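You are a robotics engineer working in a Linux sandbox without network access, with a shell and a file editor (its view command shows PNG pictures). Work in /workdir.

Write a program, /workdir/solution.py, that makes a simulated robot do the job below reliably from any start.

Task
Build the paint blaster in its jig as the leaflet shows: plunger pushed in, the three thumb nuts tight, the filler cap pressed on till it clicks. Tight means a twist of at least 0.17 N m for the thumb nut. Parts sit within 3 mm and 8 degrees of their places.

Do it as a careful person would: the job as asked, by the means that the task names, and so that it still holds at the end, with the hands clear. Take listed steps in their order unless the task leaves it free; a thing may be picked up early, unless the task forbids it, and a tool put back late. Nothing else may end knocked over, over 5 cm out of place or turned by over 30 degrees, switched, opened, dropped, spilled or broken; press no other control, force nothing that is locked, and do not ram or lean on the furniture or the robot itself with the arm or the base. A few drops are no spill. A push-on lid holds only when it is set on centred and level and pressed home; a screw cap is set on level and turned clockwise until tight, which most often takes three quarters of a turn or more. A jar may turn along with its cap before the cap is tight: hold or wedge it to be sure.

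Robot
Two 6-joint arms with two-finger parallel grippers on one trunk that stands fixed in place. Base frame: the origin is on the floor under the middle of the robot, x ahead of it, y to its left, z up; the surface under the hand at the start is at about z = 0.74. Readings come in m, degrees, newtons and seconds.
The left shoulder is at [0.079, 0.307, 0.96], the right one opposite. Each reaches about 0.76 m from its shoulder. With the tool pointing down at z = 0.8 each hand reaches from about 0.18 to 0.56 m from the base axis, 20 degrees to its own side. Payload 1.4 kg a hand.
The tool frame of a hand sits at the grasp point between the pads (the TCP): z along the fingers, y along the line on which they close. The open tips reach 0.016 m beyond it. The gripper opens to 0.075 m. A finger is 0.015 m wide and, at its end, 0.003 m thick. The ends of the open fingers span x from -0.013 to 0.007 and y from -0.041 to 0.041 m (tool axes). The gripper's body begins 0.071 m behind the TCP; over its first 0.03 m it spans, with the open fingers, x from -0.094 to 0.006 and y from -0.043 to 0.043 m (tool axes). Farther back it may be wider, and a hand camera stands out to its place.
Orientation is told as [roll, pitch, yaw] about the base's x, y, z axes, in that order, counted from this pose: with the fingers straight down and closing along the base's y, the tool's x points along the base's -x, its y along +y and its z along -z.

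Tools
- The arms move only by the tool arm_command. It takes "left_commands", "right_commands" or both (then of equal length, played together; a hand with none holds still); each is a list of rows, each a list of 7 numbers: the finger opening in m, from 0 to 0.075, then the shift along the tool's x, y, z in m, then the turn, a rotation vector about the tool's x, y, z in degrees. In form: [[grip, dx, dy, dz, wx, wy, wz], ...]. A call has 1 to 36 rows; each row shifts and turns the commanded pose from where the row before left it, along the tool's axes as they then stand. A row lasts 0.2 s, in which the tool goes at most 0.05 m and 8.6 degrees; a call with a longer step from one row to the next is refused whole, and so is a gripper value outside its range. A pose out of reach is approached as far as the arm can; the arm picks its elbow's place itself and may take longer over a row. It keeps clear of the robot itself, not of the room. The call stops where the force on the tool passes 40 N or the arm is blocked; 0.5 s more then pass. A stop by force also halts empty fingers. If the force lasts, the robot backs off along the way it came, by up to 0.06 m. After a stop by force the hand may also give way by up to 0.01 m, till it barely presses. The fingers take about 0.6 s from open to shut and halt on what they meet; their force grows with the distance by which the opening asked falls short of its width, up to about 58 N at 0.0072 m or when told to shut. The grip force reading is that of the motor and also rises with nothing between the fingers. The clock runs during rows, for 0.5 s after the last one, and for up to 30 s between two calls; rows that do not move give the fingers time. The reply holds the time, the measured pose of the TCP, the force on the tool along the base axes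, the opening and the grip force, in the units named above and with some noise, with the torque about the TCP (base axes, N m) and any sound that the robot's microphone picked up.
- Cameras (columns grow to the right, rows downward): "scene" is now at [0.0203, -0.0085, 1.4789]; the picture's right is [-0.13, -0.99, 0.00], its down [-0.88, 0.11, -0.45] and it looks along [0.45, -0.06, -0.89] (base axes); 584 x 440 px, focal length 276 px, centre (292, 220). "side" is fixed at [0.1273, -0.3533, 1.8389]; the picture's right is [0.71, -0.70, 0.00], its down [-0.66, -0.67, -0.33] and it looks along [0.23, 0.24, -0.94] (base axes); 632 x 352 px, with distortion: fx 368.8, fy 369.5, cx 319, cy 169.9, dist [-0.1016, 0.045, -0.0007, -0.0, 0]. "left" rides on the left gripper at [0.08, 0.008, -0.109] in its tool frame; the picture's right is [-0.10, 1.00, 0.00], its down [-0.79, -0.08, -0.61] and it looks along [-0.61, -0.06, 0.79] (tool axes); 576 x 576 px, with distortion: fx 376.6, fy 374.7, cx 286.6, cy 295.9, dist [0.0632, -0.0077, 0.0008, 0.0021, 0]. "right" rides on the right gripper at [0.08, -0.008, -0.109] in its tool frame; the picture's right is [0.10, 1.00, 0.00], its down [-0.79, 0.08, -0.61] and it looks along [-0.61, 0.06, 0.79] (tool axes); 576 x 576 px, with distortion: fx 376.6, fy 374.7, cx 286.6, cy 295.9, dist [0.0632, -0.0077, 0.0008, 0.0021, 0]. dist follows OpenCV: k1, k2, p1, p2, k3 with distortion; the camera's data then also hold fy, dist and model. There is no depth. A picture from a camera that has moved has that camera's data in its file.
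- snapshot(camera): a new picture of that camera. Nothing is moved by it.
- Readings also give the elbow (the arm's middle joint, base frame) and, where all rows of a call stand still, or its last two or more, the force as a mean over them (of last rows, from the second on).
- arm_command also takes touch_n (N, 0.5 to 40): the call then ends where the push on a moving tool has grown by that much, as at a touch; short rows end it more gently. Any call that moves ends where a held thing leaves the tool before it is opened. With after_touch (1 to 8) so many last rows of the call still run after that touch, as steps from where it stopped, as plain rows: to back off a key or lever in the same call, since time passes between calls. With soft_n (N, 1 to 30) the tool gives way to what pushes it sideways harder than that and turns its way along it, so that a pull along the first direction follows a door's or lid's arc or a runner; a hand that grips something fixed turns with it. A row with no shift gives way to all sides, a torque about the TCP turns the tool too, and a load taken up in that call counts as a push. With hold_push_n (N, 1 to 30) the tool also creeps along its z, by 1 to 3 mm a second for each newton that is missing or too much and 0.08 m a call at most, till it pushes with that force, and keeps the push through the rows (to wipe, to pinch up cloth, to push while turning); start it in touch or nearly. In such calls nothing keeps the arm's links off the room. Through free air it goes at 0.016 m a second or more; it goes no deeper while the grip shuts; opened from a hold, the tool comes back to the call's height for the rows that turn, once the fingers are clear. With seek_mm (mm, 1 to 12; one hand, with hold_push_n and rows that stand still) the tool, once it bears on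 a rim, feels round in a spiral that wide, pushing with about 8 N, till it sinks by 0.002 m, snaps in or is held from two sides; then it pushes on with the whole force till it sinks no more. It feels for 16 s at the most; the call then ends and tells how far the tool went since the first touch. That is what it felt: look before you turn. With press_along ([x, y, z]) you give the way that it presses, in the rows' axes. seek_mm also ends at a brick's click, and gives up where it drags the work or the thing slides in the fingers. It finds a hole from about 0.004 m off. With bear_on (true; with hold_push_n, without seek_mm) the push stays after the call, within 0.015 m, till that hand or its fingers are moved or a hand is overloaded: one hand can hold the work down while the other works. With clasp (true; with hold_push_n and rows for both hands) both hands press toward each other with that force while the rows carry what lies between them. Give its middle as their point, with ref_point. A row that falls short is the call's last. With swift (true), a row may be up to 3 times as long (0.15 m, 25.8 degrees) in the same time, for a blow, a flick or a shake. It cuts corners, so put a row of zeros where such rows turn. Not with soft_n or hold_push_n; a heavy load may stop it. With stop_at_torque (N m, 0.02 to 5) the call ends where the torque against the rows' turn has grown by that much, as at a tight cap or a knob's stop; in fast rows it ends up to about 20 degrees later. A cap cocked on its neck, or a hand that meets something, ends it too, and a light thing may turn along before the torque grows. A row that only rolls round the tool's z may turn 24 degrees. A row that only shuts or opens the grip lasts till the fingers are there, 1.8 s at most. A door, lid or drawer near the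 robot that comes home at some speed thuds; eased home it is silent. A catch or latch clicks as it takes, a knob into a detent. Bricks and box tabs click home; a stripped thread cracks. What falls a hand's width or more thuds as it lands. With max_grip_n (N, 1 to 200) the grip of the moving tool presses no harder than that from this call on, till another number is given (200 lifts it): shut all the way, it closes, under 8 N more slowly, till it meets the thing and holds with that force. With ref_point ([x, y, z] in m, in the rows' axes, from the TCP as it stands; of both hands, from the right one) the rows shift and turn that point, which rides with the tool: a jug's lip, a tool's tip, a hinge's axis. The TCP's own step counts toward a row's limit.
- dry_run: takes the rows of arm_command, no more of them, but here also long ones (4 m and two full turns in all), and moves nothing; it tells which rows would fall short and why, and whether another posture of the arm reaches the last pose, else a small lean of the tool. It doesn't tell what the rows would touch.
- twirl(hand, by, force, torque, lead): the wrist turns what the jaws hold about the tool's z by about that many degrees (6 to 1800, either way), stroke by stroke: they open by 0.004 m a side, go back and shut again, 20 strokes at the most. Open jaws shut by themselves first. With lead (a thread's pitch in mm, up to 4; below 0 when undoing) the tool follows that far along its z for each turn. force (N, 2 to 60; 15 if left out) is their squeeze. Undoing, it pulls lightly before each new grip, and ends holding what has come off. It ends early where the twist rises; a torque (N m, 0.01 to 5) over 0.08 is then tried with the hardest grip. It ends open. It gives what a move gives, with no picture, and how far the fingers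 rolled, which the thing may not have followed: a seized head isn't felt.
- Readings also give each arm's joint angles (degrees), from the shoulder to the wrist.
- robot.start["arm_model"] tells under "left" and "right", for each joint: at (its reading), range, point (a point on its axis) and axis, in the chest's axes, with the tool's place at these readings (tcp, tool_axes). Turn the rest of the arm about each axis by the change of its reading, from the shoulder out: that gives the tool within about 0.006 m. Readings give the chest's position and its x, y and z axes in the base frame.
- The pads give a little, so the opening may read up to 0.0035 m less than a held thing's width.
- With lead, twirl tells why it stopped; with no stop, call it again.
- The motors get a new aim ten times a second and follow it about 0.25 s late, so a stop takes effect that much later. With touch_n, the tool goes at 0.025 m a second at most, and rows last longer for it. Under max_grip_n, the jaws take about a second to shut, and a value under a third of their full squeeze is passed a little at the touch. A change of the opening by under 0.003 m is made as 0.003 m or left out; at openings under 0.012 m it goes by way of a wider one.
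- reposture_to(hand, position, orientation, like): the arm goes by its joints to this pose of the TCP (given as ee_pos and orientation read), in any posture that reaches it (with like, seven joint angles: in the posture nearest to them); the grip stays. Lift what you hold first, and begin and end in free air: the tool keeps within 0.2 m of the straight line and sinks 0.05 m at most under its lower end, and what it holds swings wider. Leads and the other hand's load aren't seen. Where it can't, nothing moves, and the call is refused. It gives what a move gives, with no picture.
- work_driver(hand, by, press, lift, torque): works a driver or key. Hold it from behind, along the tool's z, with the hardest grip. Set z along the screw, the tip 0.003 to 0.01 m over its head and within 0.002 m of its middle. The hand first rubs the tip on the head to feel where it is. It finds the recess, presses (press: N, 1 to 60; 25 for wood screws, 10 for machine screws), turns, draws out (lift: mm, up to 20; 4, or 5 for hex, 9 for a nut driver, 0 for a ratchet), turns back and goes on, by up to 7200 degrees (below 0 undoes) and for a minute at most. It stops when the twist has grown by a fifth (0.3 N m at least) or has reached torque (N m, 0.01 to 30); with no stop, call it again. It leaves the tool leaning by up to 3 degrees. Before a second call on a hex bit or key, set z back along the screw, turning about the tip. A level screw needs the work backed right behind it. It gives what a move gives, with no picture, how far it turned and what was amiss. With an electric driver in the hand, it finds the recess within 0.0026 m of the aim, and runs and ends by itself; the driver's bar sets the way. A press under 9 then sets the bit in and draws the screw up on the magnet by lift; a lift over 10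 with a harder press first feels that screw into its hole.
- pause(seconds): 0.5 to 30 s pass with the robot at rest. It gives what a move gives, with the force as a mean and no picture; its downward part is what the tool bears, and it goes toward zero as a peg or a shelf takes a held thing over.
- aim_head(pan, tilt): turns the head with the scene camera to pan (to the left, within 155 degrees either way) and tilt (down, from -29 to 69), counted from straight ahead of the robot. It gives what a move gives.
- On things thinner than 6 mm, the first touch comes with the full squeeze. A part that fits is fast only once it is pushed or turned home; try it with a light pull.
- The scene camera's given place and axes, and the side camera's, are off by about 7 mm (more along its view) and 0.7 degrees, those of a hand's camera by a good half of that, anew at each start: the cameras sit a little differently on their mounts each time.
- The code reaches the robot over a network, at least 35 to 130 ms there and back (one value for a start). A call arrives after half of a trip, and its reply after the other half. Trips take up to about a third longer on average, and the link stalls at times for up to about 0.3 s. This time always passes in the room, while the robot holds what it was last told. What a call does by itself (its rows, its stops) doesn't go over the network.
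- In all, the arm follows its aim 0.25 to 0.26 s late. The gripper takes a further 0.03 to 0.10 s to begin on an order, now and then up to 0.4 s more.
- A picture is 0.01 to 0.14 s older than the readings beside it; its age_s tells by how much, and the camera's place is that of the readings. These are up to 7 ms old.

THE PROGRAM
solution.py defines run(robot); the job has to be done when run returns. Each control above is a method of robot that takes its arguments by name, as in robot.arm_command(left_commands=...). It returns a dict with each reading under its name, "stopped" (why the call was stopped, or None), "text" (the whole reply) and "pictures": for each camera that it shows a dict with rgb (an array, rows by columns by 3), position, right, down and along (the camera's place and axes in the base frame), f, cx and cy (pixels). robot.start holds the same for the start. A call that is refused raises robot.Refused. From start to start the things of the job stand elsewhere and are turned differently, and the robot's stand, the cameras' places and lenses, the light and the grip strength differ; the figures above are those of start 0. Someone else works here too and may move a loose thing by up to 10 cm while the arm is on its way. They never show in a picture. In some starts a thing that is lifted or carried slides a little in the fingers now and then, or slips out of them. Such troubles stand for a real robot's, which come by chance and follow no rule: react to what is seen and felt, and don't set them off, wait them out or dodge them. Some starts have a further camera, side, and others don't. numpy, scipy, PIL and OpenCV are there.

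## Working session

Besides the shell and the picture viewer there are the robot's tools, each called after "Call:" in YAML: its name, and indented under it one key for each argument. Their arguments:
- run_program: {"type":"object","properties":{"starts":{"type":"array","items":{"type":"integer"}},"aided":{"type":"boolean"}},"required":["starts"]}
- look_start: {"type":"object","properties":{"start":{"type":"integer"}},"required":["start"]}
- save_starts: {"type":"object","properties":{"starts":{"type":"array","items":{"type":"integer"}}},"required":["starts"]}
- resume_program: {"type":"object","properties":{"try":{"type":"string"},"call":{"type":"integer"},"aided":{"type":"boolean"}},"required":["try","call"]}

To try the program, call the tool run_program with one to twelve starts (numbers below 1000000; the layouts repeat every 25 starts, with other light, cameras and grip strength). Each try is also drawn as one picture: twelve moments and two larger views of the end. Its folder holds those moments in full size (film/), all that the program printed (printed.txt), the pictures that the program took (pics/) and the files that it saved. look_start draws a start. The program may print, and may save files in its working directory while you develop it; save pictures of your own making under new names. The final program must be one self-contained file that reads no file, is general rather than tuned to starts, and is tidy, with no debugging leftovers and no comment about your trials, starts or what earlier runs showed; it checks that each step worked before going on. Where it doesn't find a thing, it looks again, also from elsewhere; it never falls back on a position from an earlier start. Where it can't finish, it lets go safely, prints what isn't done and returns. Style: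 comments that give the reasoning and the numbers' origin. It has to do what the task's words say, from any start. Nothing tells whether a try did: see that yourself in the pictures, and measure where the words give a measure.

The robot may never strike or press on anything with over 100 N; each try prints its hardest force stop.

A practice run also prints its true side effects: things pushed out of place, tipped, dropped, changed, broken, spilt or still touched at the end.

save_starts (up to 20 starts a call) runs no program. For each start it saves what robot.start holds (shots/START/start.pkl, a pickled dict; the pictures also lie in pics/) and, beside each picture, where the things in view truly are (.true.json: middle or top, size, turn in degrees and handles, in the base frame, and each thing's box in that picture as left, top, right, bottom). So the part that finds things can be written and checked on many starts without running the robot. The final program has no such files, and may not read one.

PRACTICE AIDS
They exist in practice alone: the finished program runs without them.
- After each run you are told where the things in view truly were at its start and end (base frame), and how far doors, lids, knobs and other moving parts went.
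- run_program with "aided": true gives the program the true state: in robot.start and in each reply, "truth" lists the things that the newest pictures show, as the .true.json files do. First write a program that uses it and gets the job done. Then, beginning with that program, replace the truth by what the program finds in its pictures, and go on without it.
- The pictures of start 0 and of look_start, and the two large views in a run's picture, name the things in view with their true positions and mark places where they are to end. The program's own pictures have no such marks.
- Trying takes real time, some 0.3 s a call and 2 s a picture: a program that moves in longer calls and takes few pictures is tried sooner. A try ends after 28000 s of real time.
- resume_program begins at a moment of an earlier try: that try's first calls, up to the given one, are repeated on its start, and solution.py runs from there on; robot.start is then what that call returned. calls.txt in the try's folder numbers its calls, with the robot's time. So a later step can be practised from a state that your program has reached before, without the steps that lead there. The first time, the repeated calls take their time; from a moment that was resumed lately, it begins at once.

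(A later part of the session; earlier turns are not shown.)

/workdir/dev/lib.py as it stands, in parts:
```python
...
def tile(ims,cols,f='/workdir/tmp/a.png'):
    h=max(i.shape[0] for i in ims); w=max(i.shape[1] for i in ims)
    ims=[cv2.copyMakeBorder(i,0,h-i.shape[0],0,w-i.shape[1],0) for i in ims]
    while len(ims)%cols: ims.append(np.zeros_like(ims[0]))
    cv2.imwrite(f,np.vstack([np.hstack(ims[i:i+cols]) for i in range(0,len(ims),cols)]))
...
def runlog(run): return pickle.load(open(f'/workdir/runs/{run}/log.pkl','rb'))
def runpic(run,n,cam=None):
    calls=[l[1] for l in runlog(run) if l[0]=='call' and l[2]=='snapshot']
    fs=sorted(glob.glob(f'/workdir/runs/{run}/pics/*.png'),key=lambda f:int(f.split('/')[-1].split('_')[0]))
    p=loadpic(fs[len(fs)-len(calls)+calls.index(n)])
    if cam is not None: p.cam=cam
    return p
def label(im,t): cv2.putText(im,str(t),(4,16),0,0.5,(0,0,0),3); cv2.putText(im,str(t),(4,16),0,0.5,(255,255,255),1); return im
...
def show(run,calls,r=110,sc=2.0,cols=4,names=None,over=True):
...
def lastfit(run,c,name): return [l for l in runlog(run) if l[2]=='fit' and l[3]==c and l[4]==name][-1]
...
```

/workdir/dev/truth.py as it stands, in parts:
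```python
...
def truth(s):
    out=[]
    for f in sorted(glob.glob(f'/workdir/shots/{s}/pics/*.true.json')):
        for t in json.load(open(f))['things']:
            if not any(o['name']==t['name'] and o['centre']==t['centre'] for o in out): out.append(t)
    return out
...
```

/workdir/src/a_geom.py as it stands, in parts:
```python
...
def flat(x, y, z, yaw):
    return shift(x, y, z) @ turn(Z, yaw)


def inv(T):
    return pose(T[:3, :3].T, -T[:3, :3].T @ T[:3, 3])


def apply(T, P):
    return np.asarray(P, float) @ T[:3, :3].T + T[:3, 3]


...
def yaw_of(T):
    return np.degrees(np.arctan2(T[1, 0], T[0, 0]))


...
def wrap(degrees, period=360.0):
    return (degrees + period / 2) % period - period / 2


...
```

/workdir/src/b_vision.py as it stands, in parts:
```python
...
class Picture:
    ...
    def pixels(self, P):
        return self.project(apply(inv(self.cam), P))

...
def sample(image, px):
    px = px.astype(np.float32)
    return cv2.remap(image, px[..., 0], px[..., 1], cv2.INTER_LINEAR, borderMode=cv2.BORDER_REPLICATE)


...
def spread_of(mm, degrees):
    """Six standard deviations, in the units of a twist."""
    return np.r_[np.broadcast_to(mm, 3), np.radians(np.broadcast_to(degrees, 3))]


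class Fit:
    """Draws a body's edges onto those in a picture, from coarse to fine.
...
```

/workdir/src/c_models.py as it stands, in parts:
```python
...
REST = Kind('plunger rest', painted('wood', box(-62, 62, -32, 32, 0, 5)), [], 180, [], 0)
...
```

```bash
cd /workdir/dev; cat p.py tr.py lib.py
```

```text
"""p.py run [from] [to] [regex]: what was said"""
import sys,glob,pickle,re
run=sorted(glob.glob(f'/workdir/runs/{sys.argv[1]}*'))[0]; a=int(sys.argv[2]) if len(sys.argv)>2 else 0; b=int(sys.argv[3]) if len(sys.argv)>3 else 1e9
pat=sys.argv[4] if len(sys.argv)>4 else ''
for l in pickle.load(open(run+'/log.pkl','rb')):
    if not a<=l[1]<=b: continue
    s=None
    if l[0]=='note' and l[2]=='say': s=l[3]
    if l[0]=='call' and l[2]!='snapshot':
        t=[x for x in l[4]['text'].split('\n') if not re.match(r'(time_s|left_|right_|chest|head pan|truth|Truth)',x) and x.strip()]
        if t and (l[4]['stopped'] or any(k in l[3] for k in('hold_push_n','by','stop_at_torque')) or 'ound' in ' '.join(t)): s='>> '+' '.join(t)[:330]
    if l[0]=='call' and l[4].get('heard'): s=(s or '')+' HEARD '+str(l[4]['heard'])
    if s and re.search(pat,s): print(l[1],s)
"""tr.py run from to regex: true poses in the blaster's frame at the snapshots"""
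import sys,glob,pickle,re,numpy as np
run=sorted(glob.glob(f'/workdir/runs/{sys.argv[1]}*'))[0]; a,b=int(sys.argv[2]),int(sys.argv[3]); S=None
for l in pickle.load(open(run+'/log.pkl','rb')):
    if l[0]!='call' or not l[4].get('truth'): continue
    for x in l[4]['truth']:
        if 'shell' in x['name'] and S is None: S=np.array(x['centre'])*1000
    if a<=l[1]<=b and l[2]=='snapshot':
        o=[f"{x['name'].split()[-1]} ({S[1]+103.5-x['centre'][1]*1000:.1f} {x['centre'][0]*1000-S[0]-5:.1f} {x['centre'][2]*1000-748:.1f} y{x['yaw']+90:.0f} t{x['tilt']:.0f})" for x in l[4]['truth'] if re.search(sys.argv[4],x['name'])]
        print(l[1],' '.join(o))
import glob,json,pickle,sys,time
for _f in sorted(glob.glob('/workdir/src/[a-y]_*.py')): exec(compile(open(_f).read(),_f,'exec'))
said=[]
def say(*a): said.append(a)
def note(*a): pass
def small(T): return untwist(T)*[1,1,1,57.3,57.3,57.3]
np.set_printoptions(precision=2,suppress=True,linewidth=170)
Picture.call=0
def loadpic(f):
    p=json.load(open(f.replace('.png','.json'))); p['rgb']=cv2.imread(f)[:,:,::-1].copy(); return Picture(p)
def draw(pic,px,col=(0,0,255),sc=3,im=None,gam=0.7):
    if im is None: im=cv2.resize((255*(pic.rgb[:,:,::-1]/255.)**gam).astype(np.uint8),None,fx=sc,fy=sc,interpolation=cv2.INTER_CUBIC)
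    for p in px: cv2.circle(im,tuple((((p+0.5)*sc-0.5)*16).round().astype(int).tolist()),12,col,-1,cv2.LINE_AA,4)
    return im
def crop(pic,c,r,sc,px=(),gam=0.7,flip=True):
    M=np.array([[sc,0,(r-c[0])*sc],[0,sc,(r-c[1])*sc]],float); n=int(2*r*sc)
    im=cv2.warpAffine((255*(pic.rgb[:,:,::-1]/255.)**gam).astype(np.uint8),M,(n,n),flags=cv2.INTER_CUBIC)
    for k,q in enumerate(px):
        for p in q: cv2.circle(im,tuple(((M@np.r_[p,1])*16).round().astype(int).tolist()),11,[(0,0,255),(0,255,0),(255,0,0),(255,0,255)][k%4],-1,cv2.LINE_AA,4)
    return im[::-1,::-1].copy() if flip else im
def tile(ims,cols,f='/workdir/tmp/a.png'):
    h=max(i.shape[0] for i in ims); w=max(i.shape[1] for i in ims)
    ims=[cv2.copyMakeBorder(i,0,h-i.shape[0],0,w-i.shape[1],0) for i in ims]
    while len(ims)%cols: ims.append(np.zeros_like(ims[0]))
    cv2.imwrite(f,np.vstack([np.hstack(ims[i:i+cols]) for i in range(0,len(ims),cols)]))
def rp(prm): return ' '.join(f'{k}={v:.1f}' for k,v in prm.items())
def reading(r,h):
    return pose(Rotation.from_euler('xyz',r[h+'_orientation'],degrees=True).as_matrix()@np.diag([-1,1,-1]),np.array(r[h+'_ee_pos'])*1000)
def bundle2(fn,prm,free,views,Ts,sig,pri=2.0,step=2.0,rough=False):
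    """views: dict(pic, g(group), arg, up, keep, mask); Ts: {group: [T, T0, weights]}"""
    m=len(free); G_=list(Ts); N=m+6*len(G_); H=np.zeros((N,N)); b=np.zeros(N); res=[]; cache={}
    for j,g in enumerate(G_):
        ix=np.arange(m+6*j,m+6*j+6); T,T0,pw=Ts[g]; H[ix,ix]+=np.r_[[.02]*3,[20]*3]+pw; b[ix]-=pw*untwist(inv(T0)@T)
    for v in views:
        arg=v.get('arg',()); 
        if arg not in cache:
            sh=Shape(fn(prm,*arg),step,rough); dV=[]
            for k in free:
                q=dict(prm); q[k]+=0.05; dV.append((np.vstack([s.reshape(-1,3) for s,_ in fn(q,*arg)])-sh.verts)/0.05)
            cache[arg]=sh,np.array(dV).reshape(m,len(sh.verts),3)
        sh,dV=cache[arg]; j=G_.index(v['g']); ix=np.r_[:m,m+6*j:m+6*j+6]; T=Ts[v['g']][0]; pic=v['pic']
        e=Edges(pic,sh,T,v.get('others',()),most=2000)
        if v.get('keep'): e.only(v['keep'](sh.points[e.index]))
        if v.get('outline'): e.only(e.outline)
        if v.get('mask') is not None:
            px=pic.pixels(apply(T,sh.points[e.index])).round().astype(int); e.only(~v['mask'][px[:,1],px[:,0]])
        i=e.index; v['px']=pic.pixels(apply(T,sh.points[i]))
        if len(i)==0: res.append((0,0)); continue
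        o,w,G=e.match(T,sig); q=w.mean(); w=w*e.weight; P=sh.points[i]
        f=sh.frac[i][None,:,None]; dP=dV[:,sh.ends[i,0]]*(1-f)+dV[:,sh.ends[i,1]]*f
        J=np.c_[(dP*G).sum(2).T,G,np.cross(P,G)]
        H[np.ix_(ix,ix)]+=J.T@(J*w[:,None]); b[ix]+=J.T@(w*o); res.append((np.sqrt((w*o*o).sum()/max(w.sum(),1e-9)),q))
    H[np.arange(m),np.arange(m)]+=4/pri**2
    d=np.linalg.solve(H,b)
    for k,x in zip(free,d): prm[k]+=x
    for j,g in enumerate(G_): Ts[g][0]=Ts[g][0]@twist(d[m+6*j:m+6*j+6])
    return np.array(res)
MOUNT={h:pose(square_up(np.array([[s*.0965,.9953,0],[-.7870,s*.0763,-.6122],[-.6093,s*.059,.7907]]).T),(80,-8*s,-109.4)) for h,s in (('left',-1),('right',1))}
def outline(pic,sh,T,others=()): return pic.pixels(apply(T,sh.points[Edges(pic,sh,T,others,2000).index]))
@functools.cache
def runlog(run): return pickle.load(open(f'/workdir/runs/{run}/log.pkl','rb'))
def runpic(run,n,cam=None):
    calls=[l[1] for l in runlog(run) if l[0]=='call' and l[2]=='snapshot']
    fs=sorted(glob.glob(f'/workdir/runs/{run}/pics/*.png'),key=lambda f:int(f.split('/')[-1].split('_')[0]))
    p=loadpic(fs[len(fs)-len(calls)+calls.index(n)])
    if cam is not None: p.cam=cam
    return p
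def label(im,t): cv2.putText(im,str(t),(4,16),0,0.5,(0,0,0),3); cv2.putText(im,str(t),(4,16),0,0.5,(255,255,255),1); return im
def whole(pic,px=(),sc=0.6,flip=True): return crop(pic,pic.size/2,pic.size[0]/2,sc,px,flip=flip)
class _R: pass
def survey_of(run):
    from truth import start,truth
    s=int(run.split('start')[1])%25; L=runlog(run); r=_R(); r.start=start(s); b=Bench(r)
    _,_,_,b.jig,lf=[l for l in L if l[2]=='jig'][0]; b.leaflet=LEAFLET,lf; pics=[]
    for a in b.arms:
        a.told_seat=None
        _,_,_,_,a.errors,a.doubt=[l for l in L if l[2]=='errors' and l[3]==a.name][0]
        for l in L:
            if l[2]=='view' and l[3]==a.name:
                p=runpic(run,l[4]); a.read=l[5]; a.told_seat=inv(a.read)@p.told
                p.cam=l[8] if l[9] else a.camera(a.errors*np.r_[np.ones(15),np.zeros(6)]); p.hand=b.hand_in(a,p); p.call=l[4]; pics.append(p)
    t=truth(s); S=[x for x in t if 'shell' in x['name']][0]['centre']
    M=b.jig@inv(flat(S[0]*1000,S[1]*1000,748,-90)@shift(-103.5,5,0))
    return b,pics,[(x['name'],apply(M,np.array(x['centre'])*1000),x['yaw']+yaw_of(M),x['tilt']) for x in t]
def RUN(r): return sorted(glob.glob(f'/workdir/runs/{r}*'))[0].split('/')[-1]
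def show(run,calls,r=110,sc=2.0,cols=4,names=None,over=True):
    run=RUN(run); K={k.name:k.shape for k in ORDER+[REST]}; K['jig']=JIG; ims=[]
    for c in calls:
        pic=runpic(run,c); F={}
        for l in runlog(run):
            if l[2]=='fit' and l[3]==c and (names is None or l[4] in names): F[l[4]]=l
        px=[]; mid=pic.size/2
        for n,l in F.items():
            pic.cam=l[5]; px.append(outline(pic,K[n],l[7])[::2])
            if n!='jig': mid=pic.pixels(apply(l[7],K[n].middle))
        if r>=288: mid=pic.size/2
        ims.append(label(crop(pic,mid,r,sc,px if over else ()),f"{c} "+' '.join(f'{n[:5]} {l[8]:.2f}' for n,l in F.items())))
    tile(ims,min(cols,len(ims)))
def edgeview(pic,sh,T,others=(),c=None,r=288,sc=1.6,gam=0.6,most=1500):
    e=Edges(pic,sh,T,others,most); o,s,_=e.match(T,1.0); px=e.lay(T)[0]
    return crop(pic,pic.size/2 if c is None else c,r,sc,[px[s<0.3],px[s>=0.3]],gam=gam),np.average(s,weights=e.weight)
def lastfit(run,c,name): return [l for l in runlog(run) if l[2]=='fit' and l[3]==c and l[4]==name][-1]
def context(run,c):
    """picture with the camera as predicted before the jig fix, and the bodies that hide the jig"""
    L=runlog(run); K={k.name:k for k in ORDER+[REST]}
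    f=[l for l in L if l[2]=='fit' and l[3]==c]; pic=runpic(run,c,f[0][5]); st=[l for l in L if l[2]=='state' and l[1]<c]
    name=[l for l in L if l[0]=='call' and l[1]==c][0][3]['camera']
    w=[l for l in L if l[0]=='call' and l[1]<c and name+'_gripper_width' in l[4]][-1][4][name+'_gripper_width']*1000
    seat=MOUNT[name]; others=[]
    if st:
        a=st[-1][4]['arms'][name=='right']; seat=a['told_seat']@twist(a['errors'][SEAT])
        others=[(K[n].shape,T) for n,T,_,s in st[-1][4]['parts'] if s]
    pic.hand=hand_shape(round(w),'fingers roots body'),pic.cam@inv(seat); pic.seat=seat; pic.width=w
    p=[l for l in f if l[4]!='jig']
    if p: others.append((K[p[-1][4]].shape,pic.cam@inv(p[-1][5])@p[-1][7]))
    return pic,[pic.hand]+others,f
```

```bash
cd /workdir/dev; python tr.py 023_start58 165 300 'cylinder|plunger$|spring|barrel|nozzle' | cut -c1-260; python p.py 023_start58 286 400 | sed 's/np.float64//g' | cut -c1-220; cat ../runs/023_start58/printed.txt; ls ../runs/023_start58
```

```text
167 cylinder (458.5 127.0 6.0 y171 t0) plunger (-305.5 136.0 1.0 y244 t4) barrel (328.5 -88.0 0.0 y-82 t0) nozzle (343.5 49.0 1.0 y263 t0) spring (-128.5 236.0 3.0 y-49 t0)
169 cylinder (458.5 127.0 6.0 y171 t0) plunger (-305.5 136.0 1.0 y244 t4) barrel (328.5 -88.0 0.0 y-82 t0) nozzle (343.5 49.0 1.0 y263 t0) spring (-128.5 236.0 3.0 y-49 t0)
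176 cylinder (458.5 125.0 36.0 y171 t0) plunger (-305.5 136.0 1.0 y244 t4) barrel (328.5 -88.0 0.0 y-82 t0) nozzle (343.5 49.0 1.0 y263 t0) spring (-128.5 236.0 3.0 y-49 t0)
178 cylinder (152.5 22.0 49.0 y0 t1) plunger (-305.5 136.0 1.0 y244 t4) barrel (328.5 -88.0 0.0 y-82 t0) nozzle (343.5 49.0 1.0 y263 t0) spring (-128.5 236.0 3.0 y-49 t0)
180 cylinder (150.5 21.0 25.0 y1 t1) plunger (-305.5 136.0 1.0 y244 t4) barrel (328.5 -88.0 0.0 y-82 t0) nozzle (343.5 49.0 1.0 y263 t0) spring (-128.5 236.0 3.0 y-49 t0)
187 cylinder (152.5 20.0 17.0 y0 t0) plunger (-305.5 136.0 1.0 y244 t4) barrel (328.5 -88.0 0.0 y-82 t0) nozzle (343.5 49.0 1.0 y263 t0) spring (-128.5 236.0 3.0 y-49 t0)
190 cylinder (152.5 20.0 17.0 y0 t0) plunger (-305.5 136.0 1.0 y244 t4) barrel (328.5 -88.0 0.0 y-82 t0) nozzle (343.5 49.0 1.0 y263 t0) spring (-128.5 236.0 3.0 y-49 t0)
192 cylinder (152.5 20.0 17.0 y0 t0) plunger (-305.5 136.0 1.0 y244 t4) barrel (328.5 -88.0 0.0 y-82 t0) nozzle (343.5 49.0 1.0 y263 t0) spring (-128.5 236.0 3.0 y-49 t0)
197 cylinder (152.5 20.0 17.0 y0 t0) plunger (-305.5 135.0 31.0 y244 t4) barrel (328.5 -88.0 0.0 y-82 t0) nozzle (343.5 49.0 1.0 y263 t0) spring (-128.5 236.0 3.0 y-49 t0)
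205 cylinder (152.5 20.0 17.0 y0 t0) plunger (-79.5 -112.0 1.0 y-29 t4) barrel (328.5 -88.0 0.0 y-82 t0) nozzle (343.5 49.0 1.0 y263 t0)
207 cylinder (152.5 20.0 17.0 y0 t0) plunger (-79.5 -112.0 1.0 y-29 t4) barrel (328.5 -88.0 0.0 y-82 t0) nozzle (343.5 49.0 1.0 y263 t0)
212 cylinder (152.5 20.0 17.0 y0 t0) plunger (-79.5 -113.0 33.0 y-30 t4) barrel (328.5 -88.0 0.0 y-82 t0) nozzle (343.5 49.0 1.0 y263 t0)
214 cylinder (152.5 20.0 17.0 y0 t0) plunger (248.5 25.0 51.0 y-1 t1) barrel (328.5 -88.0 0.0 y-82 t0) nozzle (343.5 49.0 1.0 y263 t0) spring (-128.5 236.0 3.0 y-49 t0)
216 cylinder (152.5 20.0 17.0 y0 t0) plunger (250.5 21.0 28.0 y-1 t1) barrel (328.5 -88.0 0.0 y-82 t0) nozzle (343.5 49.0 1.0 y263 t0) spring (-128.5 236.0 3.0 y-49 t0)
230 cylinder (151.5 22.0 20.0 y0 t15) plunger (203.5 21.0 19.0 y-1 t2) barrel (328.5 -88.0 0.0 y-82 t0) nozzle (343.5 49.0 1.0 y263 t0) spring (-128.5 236.0 3.0 y-49 t0)
232 cylinder (151.5 22.0 20.0 y0 t15) plunger (203.5 21.0 19.0 y-1 t2) barrel (328.5 -88.0 0.0 y-82 t0) nozzle (343.5 49.0 1.0 y263 t0)
234 cylinder (151.5 22.0 20.0 y0 t15) plunger (203.5 21.0 19.0 y-1 t2) barrel (328.5 -88.0 0.0 y-82 t0) nozzle (343.5 49.0 1.0 y263 t0) spring (-128.5 236.0 3.0 y-49 t0)
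236 cylinder (151.5 22.0 20.0 y0 t15) plunger (203.5 21.0 19.0 y-1 t2) barrel (328.5 -88.0 0.0 y-82 t0) nozzle (343.5 49.0 1.0 y263 t0) spring (-128.5 236.0 3.0 y-49 t0)
245 cylinder (151.5 23.0 20.0 y0 t15) plunger (199.5 22.0 19.0 y0 t2) barrel (328.5 -88.0 0.0 y-82 t0) nozzle (343.5 49.0 1.0 y263 t0) spring (-128.5 236.0 3.0 y-49 t0)
247 cylinder (151.5 23.0 20.0 y0 t15) plunger (199.5 22.0 19.0 y0 t2) barrel (328.5 -88.0 0.0 y-82 t0) nozzle (343.5 49.0 1.0 y263 t0)
249 cylinder (151.5 23.0 20.0 y0 t15) plunger (199.5 22.0 19.0 y0 t2) barrel (328.5 -88.0 0.0 y-82 t0) nozzle (343.5 49.0 1.0 y263 t0)
255 cylinder (151.5 23.0 20.0 y0 t15) plunger (199.5 22.0 19.0 y0 t2) barrel (328.5 -88.0 0.0 y-82 t0) nozzle (341.5 48.0 31.0 y263 t0)
257 cylinder (151.5 23.0 20.0 y0 t15) plunger (199.5 22.0 19.0 y0 t2) barrel (328.5 -88.0 0.0 y-82 t0) nozzle (213.5 54.0 45.0 y0 t1)
259 cylinder (151.5 23.0 20.0 y0 t15) plunger (199.5 22.0 19.0 y0 t2) barrel (328.5 -88.0 0.0 y-82 t0) nozzle (213.5 52.0 21.0 y0 t0)
265 cylinder (152.5 23.0 20.0 y0 t15) plunger (200.5 22.0 19.0 y-1 t2) barrel (328.5 -88.0 0.0 y-82 t0) nozzle (214.5 52.0 17.0 y0 t0)
267 cylinder (152.5 23.0 20.0 y0 t15) plunger (200.5 22.0 19.0 y-1 t2) barrel (328.5 -88.0 0.0 y-82 t0) nozzle (214.5 52.0 17.0 y0 t0) spring (-128.5 236.0 3.0 y-49 t0)
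269 cylinder (152.5 23.0 20.0 y0 t15) plunger (200.5 22.0 19.0 y-1 t2) barrel (328.5 -88.0 0.0 y-82 t0) nozzle (214.5 52.0 17.0 y0 t0)
276 cylinder (152.5 23.0 20.0 y0 t15) plunger (200.5 22.0 19.0 y-1 t2) barrel (327.5 -88.0 30.0 y-82 t0) nozzle (214.5 52.0 17.0 y0 t0) spring (-128.5 236.0 3.0 y-49 t0)
278 cylinder (152.5 23.0 20.0 y0 t15) plunger (200.5 22.0 19.0 y-1 t2) barrel (149.5 54.0 46.0 y0 t1) nozzle (214.5 52.0 17.0 y0 t0) spring (-128.5 236.0 3.0 y-49 t0)
280 cylinder (152.5 23.0 20.0 y0 t15) plunger (200.5 22.0 19.0 y-1 t2) barrel (149.5 51.0 20.0 y0 t0) nozzle (214.5 52.0 17.0 y0 t0) spring (-128.5 236.0 3.0 y-49 t0)
287 cylinder (151.5 23.0 20.0 y0 t13) plunger (199.5 23.0 19.0 y-1 t3) barrel (147.5 53.0 17.0 y0 t0) nozzle (214.5 52.0 17.0 y0 t0) spring (-128.5 236.0 3.0 y-49 t0)
290 cylinder (151.5 23.0 20.0 y0 t13) plunger (199.5 23.0 19.0 y-1 t3) barrel (147.5 53.0 17.0 y0 t0) nozzle (214.5 52.0 17.0 y0 t0) spring (-128.5 236.0 3.0 y-49 t0)
292 cylinder (151.5 23.0 20.0 y0 t13) plunger (199.5 23.0 19.0 y-1 t3) barrel (147.5 53.0 17.0 y0 t0) nozzle (214.5 52.0 17.0 y0 t0) spring (-128.5 236.0 3.0 y-49 t0)
297 cylinder (151.5 23.0 20.0 y0 t13) plunger (199.5 23.0 19.0 y-1 t3) barrel (147.5 53.0 17.0 y0 t0) nozzle (214.5 52.0 17.0 y0 t0) spring (-128.5 236.0 3.0 y-49 t0)
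299 cylinder (151.5 23.0 20.0 y0 t13) plunger (199.5 23.0 19.0 y-1 t3) barrel (147.5 53.0 17.0 y0 t0) nozzle (214.5 52.0 17.0 y0 t0) spring (-128.5 236.0 3.0 y-49 t0)
287 RESULT barrel 0.65 [-0.42 -0.27 -0.11  0.42  1.41  0.06] True
287 PLAN spring left 46 22 True
290 take spring 22 0.70 [-8.1 -14.2 0.3 -0.1 -0.1 4.9]
292 take spring 0 0.28 [-0.3 -12.4 0.2 -0.1 -0.1 -4.7]
292 AGAIN spring the spring is not where it was
297 FOUND [] MISSING ['spring']
299 FOUND [('spring', [685.0, 248.0, 746.0], (0.4), False), ('spring', [680.0, 252.0, 746.0], (0.48), True)] MISSING []
air chamber: the air chamber is not where it was; trying again
spring: the spring is not where it was; trying again
Stopped: the spring is out of reach
Not fitted: spring, trigger, tank, cover, thumb nut, thumb nut, thumb nut, filler cap
calls 300 cpu 118
calls.txt
film
film.png
log.pkl
pics
printed.txt
solution.py
```

```bash
cd /workdir/dev; python - <<'E'
from lib import *
show('023_start58',[180,187,230,245,287,290,292,299],r=130,sc=1.7)
E
```

```text
(no output)
```

View /workdir/tmp/a.png

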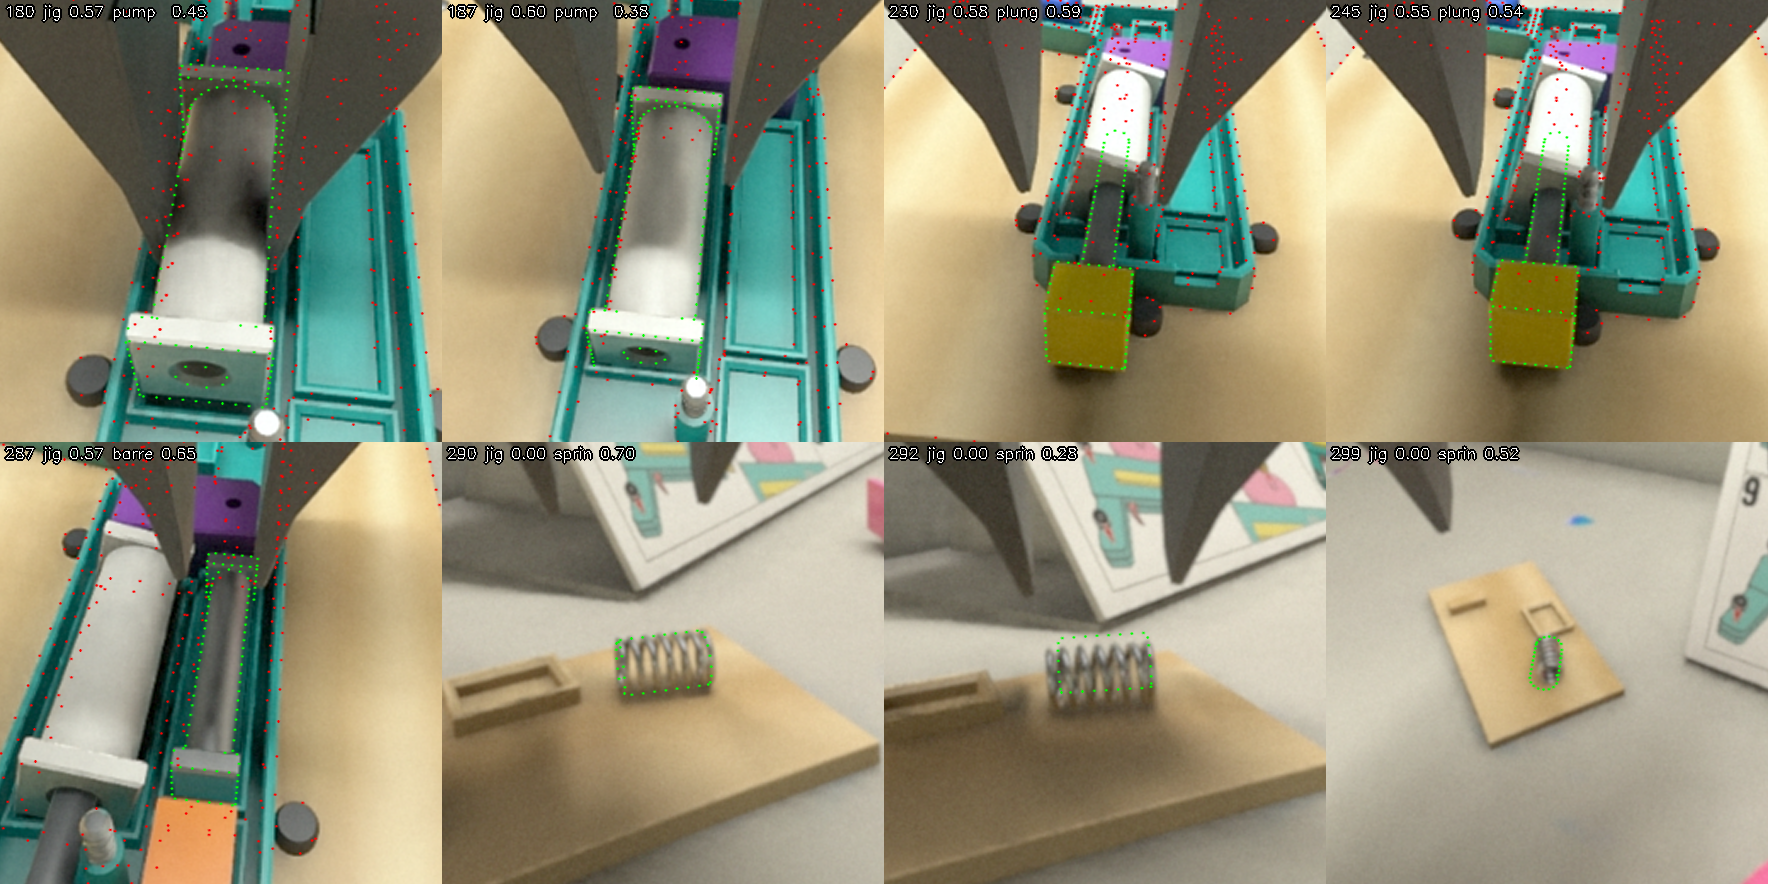

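```bash
cd /workdir/dev; cat truth.py; python - <<'E'
from lib import *
from truth import *
import collections
Z=collections.defaultdict(list)
for s in range(25):
    t=truth(s)
    rest=[x for x in t if 'rest' in x['name']]
    for x in t: Z[x['name']].append((round(x['centre'][2]*1000),round(x['tilt'])))
    if not rest: print(s,'no rest'); continue
    r=rest[0]; R=flat(r['centre'][0]*1000,r['centre'][1]*1000,740,r['yaw'])
    o=[]
    for x in t:
        p=apply(inv(R),np.array(x['centre'])*1000)
        if x is not r and abs(p[0])<85 and abs(p[1])<55: o.append((x['name'],p.round().tolist(),round(wrap(x['yaw']-r['yaw'])),x['tilt']))
    print(s,np.round(np.array(r['centre'])*1000),r['yaw'],r['size'],o)
for k,v in Z.items(): print(k,collections.Counter(v))
E
```

```text
import json,glob,pickle,numpy as np
def truth(s):
    out=[]
    for f in sorted(glob.glob(f'/workdir/shots/{s}/pics/*.true.json')):
        for t in json.load(open(f))['things']:
            if not any(o['name']==t['name'] and o['centre']==t['centre'] for o in out): out.append(t)
    return out
def start(s): return pickle.load(open(f'/workdir/shots/{s}/start.pkl','rb'))
0 [566. 318. 745.] -113.0 [0.124, 0.064, 0.011] [('blaster plunger', [-43.0, 30.0, 14.0], 98, 3)]
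1 [500. 265. 745.] -90.0 [0.124, 0.064, 0.011] []
2 no rest
3 [600. 465. 745.] -90.0 [0.124, 0.064, 0.011] []
4 no rest
5 [500. 365. 745.] -90.0 [0.124, 0.064, 0.011] []
6 [546. 370. 745.] -107.0 [0.124, 0.064, 0.011] [('blaster plunger', [-44.0, 52.0, 12.0], -82, 8)]
7 no rest
8 no rest
9 [500. 265. 745.] -90.0 [0.124, 0.064, 0.011] []
10 [500. 415. 745.] -90.0 [0.124, 0.064, 0.011] []
11 [550. 365. 745.] -90.0 [0.124, 0.064, 0.011] []
12 [600. 465. 745.] -90.0 [0.124, 0.064, 0.011] []
13 no rest
14 no rest
15 [500. 365. 745.] -90.0 [0.124, 0.064, 0.011] []
16 no rest
17 [646. 378. 745.] -53.0 [0.124, 0.064, 0.011] [('blaster plunger', [11.0, -40.0, 12.0], 43, 8)]
18 [600. 315. 745.] -90.0 [0.124, 0.064, 0.011] [('blaster plunger', [-68.0, -50.0, 9.0], -167, 4)]
19 [550. 465. 745.] -90.0 [0.124, 0.064, 0.011] []
20 [550. 465. 745.] -90.0 [0.124, 0.064, 0.011] []
21 [550. 415. 745.] -90.0 [0.124, 0.064, 0.011] []
22 no rest
23 no rest
24 [572. 287. 745.] -87.0 [0.124, 0.064, 0.011] [('trigger spring', [48.0, 30.0, 11.0], 36, 0)]
pump cylinder Counter({(754, 0): 25})
blaster plunger Counter({(749, 4): 20, (752, 8): 3, (754, 3): 1, (750, 21): 1})
valve block Counter({(753, 0): 25})
blaster barrel Counter({(748, 0): 25})
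nozzle Counter({(749, 0): 25})
blaster trigger Counter({(746, 0): 25})
trigger spring Counter({(746, 0): 23, (751, 0): 2})
air chamber Counter({(753, 0): 25})
blaster tank Counter({(761, 0): 25})
blaster cover Counter({(754, 0): 25})
filler cap Counter({(746, 0): 25})
thumb nut Counter({(745, 0): 75})
studded blaster shell Counter({(771, 0): 25})
plunger rest Counter({(745, 0): 16})
```

```bash
cd /workdir/dev; python - <<'E'
from lib import *
from truth import *
for s in range(25):
    t=truth(s)
    for x in t:
        if 'plunger' in x['name'] and 'rest' not in x['name'] and round(x['tilt'])!=4 or 'spring' in x['name'] and x['centre'][2]>.748: print(s,x['name'],x['centre'],x['yaw'],x['tilt'])
L=runlog('023_start58')
seen=set()
for l in L:
    if l[0]=='call' and l[4].get('truth'):
        for x in l[4]['truth']:
            if 'rest' in x['name'] and str(x['centre']) not in seen: seen.add(str(x['centre'])); print(l[1],{k:v for k,v in x.items()})
print([ (l[3],round(l[8],2),l[7][:3,3].round(),round(yaw_of(l[7]))) for l in L if l[2]=='fit' and l[4]=='plunger rest'])
print([l[3] for l in L if l[2]=='say' and 'FOUND' in l[3]][0].replace('np.float64',''))
E
cat t4.py t5.py
```

```text
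0 blaster plunger [0.611, 0.346, 0.754] -15.0 3
2 blaster plunger [0.594, 0.433, 0.75] -95.0 21
6 blaster plunger [0.609, 0.397, 0.752] 171.0 8
8 trigger spring [0.666, 0.248, 0.751] -139.0 0
16 blaster plunger [0.687, 0.272, 0.752] -175.0 8
17 blaster plunger [0.621, 0.345, 0.752] -10.0 8
24 trigger spring [0.604, 0.241, 0.751] -51.0 0
6 {'name': 'plunger rest', 'centre': [0.68, 0.28, 0.745], 'size': [0.124, 0.064, 0.011], 'yaw': -124.0, 'tilt': 0, 'foot_top_z': [0.74, 0.751]}
[(13, np.float64(0.76), array([688., 276., 740.]), 55), (15, np.float64(0.71), array([691., 279., 740.]), 55), (21, np.float64(0.8), array([687., 277., 740.]), 55), (7, np.float64(0.78), array([689., 276., 740.]), 55), (17, np.float64(0.71), array([687., 280., 740.]), 55)]
FOUND [('barrel', [577.0, 75.0, 748.0], (0.28), False), ('barrel', [578.0, 88.0, 748.0], (0.26), False), ('air chamber', [631.0, -254.0, 753.0], (0.73), True), ('thumb nut', [367.0, -209.0, 746.0], (0.24), False), ('plunger', [580.0, 427.0, 747.0], (0.68), True), ('pump cylinder', [339.0, -216.0, 754.0], (0.19), False), ('barrel', [344.0, -210.0, 748.0], (0.61), True), ('thumb nut', [272.0, -73.0, 746.0], (0.76), True), ('nozzle', [484.0, -225.0, 749.0], (0.61), True), ('barrel', [578.0, 93.0, 748.0], (0.37), False), ('trigger', [570.0, -250.0, 746.0], (0.67), True), ('cover', [395.0, 336.0, 753.0], (0.6), True), ('barrel', [583.0, 423.0, 748.0], (0.45), False), ('filler cap', [448.0, 324.0, 746.0], (0.3), False), ('thumb nut', [465.0, -276.0, 746.0], (0.81), True), ('thumb nut', [481.0, -175.0, 746.0], (0.84), True), ('tank', [626.0, 90.0, 761.0], (0.42), False), ('plunger rest', [690.0, 276.0, 742.0], (0.7), True), ('spring', [682.0, 249.0, 746.0], (0.36), True), ('barrel', [464.0, -168.0, 748.0], (0.19), False), ('barrel', [724.0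, -296.0, 748.0], (0.33), False), ('pump cylinder', [610.0, 74.0, 754.0], (0.24), False), ('tank', [624.0, 92.0, 761.0], (0.43), True), ('barrel', [602.0, 86.0, 748.0], (0.32), False), ('pump cylinder', [757.0, -250.0, 754.0], (0.24), False), ('barrel', [494.0, -408.0, 748.0], (0.39), False), ('barrel', [475.0, -193.0, 748.0], (0.27), False), ('tank', [625.0, 94.0, 761.0], (0.42), False), ('valve block', [503.0, -403.0, 752.0], (0.5), False), ('spring', [688.0, 252.0, 746.0], (0.35), False), ('tank', [625.0, 92.0, 761.0], (0.42), False), ('barrel', [366.0, 327.0, 748.0], (0.11), False), ('pump cylinder', [490.0, -278.0, 754.0], (0.17), False), ('barrel', [515.0, -292.0, 748.0], (0.2), False), ('filler cap', [481.0, -224.0, 746.0], (0.25), False), ('barrel', [382.0, -330.0, 748.0], (0.16), False), ('barrel', [581.0, 425.0, 748.0], (0.45), False), ('pump cylinder', [491.0, -388.0, 754.0], (0.27), False), ('barrel', [497.0, -405.0, 748.0], (0.38), False), ('plunger', [354.0, -335.0, 748.0], (0.28), False), ('pump cylinder', [765.0, 198.0, 754.0], (0.25), False), ('barrel', [385.0, -348.0, 748.0], (0.1), False), ('filler cap', [318.0, -312.0, 746.0], (0.55), True), ('valve block', [505.0, -401.0, 752.0], (0.5), True), ('barrel', [624.0, 329.0, 748.0], (0.18), False), ('barrel', [476.0, -189.0, 748.0], (0.25), False), ('tank', [622.0, 92.0, 761.0], (0.42), False), ('barrel', [582.0, 420.0, 748.0], (0.45), False), ('barrel', [719.0, -309.0, 748.0], (0.44), False)] MISSING ['pump cylinder']
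from lib import *
NAMES={'pump cylinder':CYLINDER,'blaster plunger':PLUNGER,'valve block':VALVE,'blaster barrel':BARREL,'nozzle':NOZZLE,'blaster trigger':TRIGGER,'trigger spring':SPRING,'air chamber':CHAMBER,'blaster tank':TANK,'blaster cover':COVER,'filler cap':CAP,'thumb nut':NUT,'plunger rest':REST}
def report(b,t):
    out=[]
    for p in b.parts:
        c=[(np.linalg.norm(x[1][:2]-p.middle[:2]),wrap(yaw_of(p.T)-x[2],p.kind.period or 1e-3)) for x in t if NAMES.get(x[0]) is p.kind]
        d,a=min(c) if c else (-1,0)
        riv=max([r.score for r in b.rivals if r not in b.parts and ((r.kind is p.kind and all(np.linalg.norm(r.middle-q.middle)>10 for q in b.parts if q.kind is p.kind)) or (r.kind is not p.kind and overlap(r,p)))],default=0)
        out.append(f"{p.kind.name.split()[-1][:4]} {p.score:.2f}"+(f"/{riv:.2f}" if riv>.25 else '')+(f" !{d:.0f}mm{a:.0f}d" if d>6 or d<0 or abs(a)>5 else ''))
    return ' | '.join(out)
if __name__=='__main__':
  for run in sys.argv[1:]:
    b,pics,t=survey_of(run); t0=time.time()
    miss=find_parts(b,pics,ORDER+[REST])
    print(run,round(time.time()-t0),'s',len(b.rivals),'MISS',[k.name for k in miss],report(b,t))
from t4 import *
from truth import *
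OFF={VALVE:(-2.4,0),TRIGGER:(-1,9.5),TANK:(0,5.2),COVER:(-103.5,5)}
def true_bench(s):
    r=type('R',(),{})(); r.start=start(s); b=Bench(r); t=truth(s); S=[x for x in t if 'shell' in x['name']][0]['centre']
    b.jig=flat(S[0]*1000,S[1]*1000,748,-90)@shift(-103.5,5,0); b.leaflet=LEAFLET,b.jig@flat(105,260,-8,90)
    for x in t:
        if 'leaflet' in x['name']: b.leaflet=LEAFLET,flat(x['centre'][0]*1000,x['centre'][1]*1000,740,x['yaw']+90)@shift(-77)
        k=NAMES.get(x['name'])
        if k:
            T=flat(x['centre'][0]*1000,x['centre'][1]*1000,740,x['yaw'])@shift(*OFF.get(k,(0,0)))
            if k is PLUNGER: T=T@shift(z=x['centre'][2]*1000-740)@turn(Y,-4.5)@shift(z=-11)
            b.parts.append(Part(k,T))
    return b
def shuffle(b,seed):
    rng=np.random.default_rng(seed)
    for p in b.parts:
        if p.kind is REST or p.T[2,3]>741: continue
        for _ in range(20):
            T=shift(*p.middle+np.r_[rng.uniform(-15,15,2),0])@turn(Z,rng.uniform(0,360))@shift(*-p.middle)@p.T
            if b.space(p,T)>=18: p.T=T; break
if __name__=='__main__':
  for s in eval(sys.argv[1]):
    b=true_bench(s%25); out=[]; t0=time.time()
    if s>=25: shuffle(b,s)
    for i,k in enumerate(ORDER):
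        seat=b.jig@k.seats[ORDER[:i].count(k)]
        ps=[p for p in b.parts if p.kind is k and not p.seated]
        if not ps: p=Part(k,seat); b.parts.append(p); p.seated=True; continue
        o=k.name.split()[-1][:3]+':'; p=ps[0]
        try:
            seatings=holds(b,p,seat,True)
            if not seatings: raise Failed('noseat')
            for _ in range(6):
                (c,h,e),p=min([(plan(b,q,seatings),q) for q in ps],key=lambda v:v[0][0])
                if h is None:
                    said.clear(); a,T,op,path=plan_nudge(b,p); p.T=path[-1]@p.T
                    o+=f"{'P' if op else 'H'}{said[0][2]}{said[0][3]:.0f}>".replace(' ',''); continue
                direct=e in seatings.values(); c=h.cost+e.cost
                o+=f"{h.arm.name[0].upper()}{h.grasp.lean}"+(f"({c:.1f})" if c>1.3 else '')+('' if direct else '>')
                p.T=e.T
                if direct: break
            else: o+='LOOP'
        except Failed as e: o+='FAIL '+str(e)[:6]
        p.T=seat; p.seated=True; out.append(o)
    print(s,round(time.time()-t0),' '.join(o for o in out if len(sys.argv)<3 or any(w in o for w in ('P','H','FAIL','LOOP'))),flush=True)
```

```bash
cd /workdir/dev; cat > rest.py <<'E'
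from lib import *
run='023_start58'; L=runlog(run); ims=[]
T0=lastfit(run,21,'plunger rest')[7]
for c in (13,15,21,297,299,290):
    f=[l for l in L if l[2]=='fit' and l[3]==c][-1]; pic=runpic(run,c,f[5])
    fit=Fit(pic,REST.shape,T0,spread_of((8,8,1),(1,1,5)),16)
    g=np.stack(np.meshgrid(np.arange(-75,75,.2),np.arange(45,-45,-.2)),-1); P=apply(fit.T,np.dstack([g,np.full(g.shape[:2],9.)]))
    im=sample(pic.rgb[:,:,::-1].copy(),pic.pixels(P))
    for x in range(-70,71,10): cv2.line(im,((x+75)*5,0),((x+75)*5,8+8*(x==0)),(0,0,255))
    for y in range(-40,41,10): cv2.line(im,(0,(45-y)*5),(8+8*(y==0),(45-y)*5),(0,0,255))
    ims.append(label(im,f'{c} {fit.score:.2f}'))
tile(ims,2)
E
python rest.py
```

```text
(no output)
```

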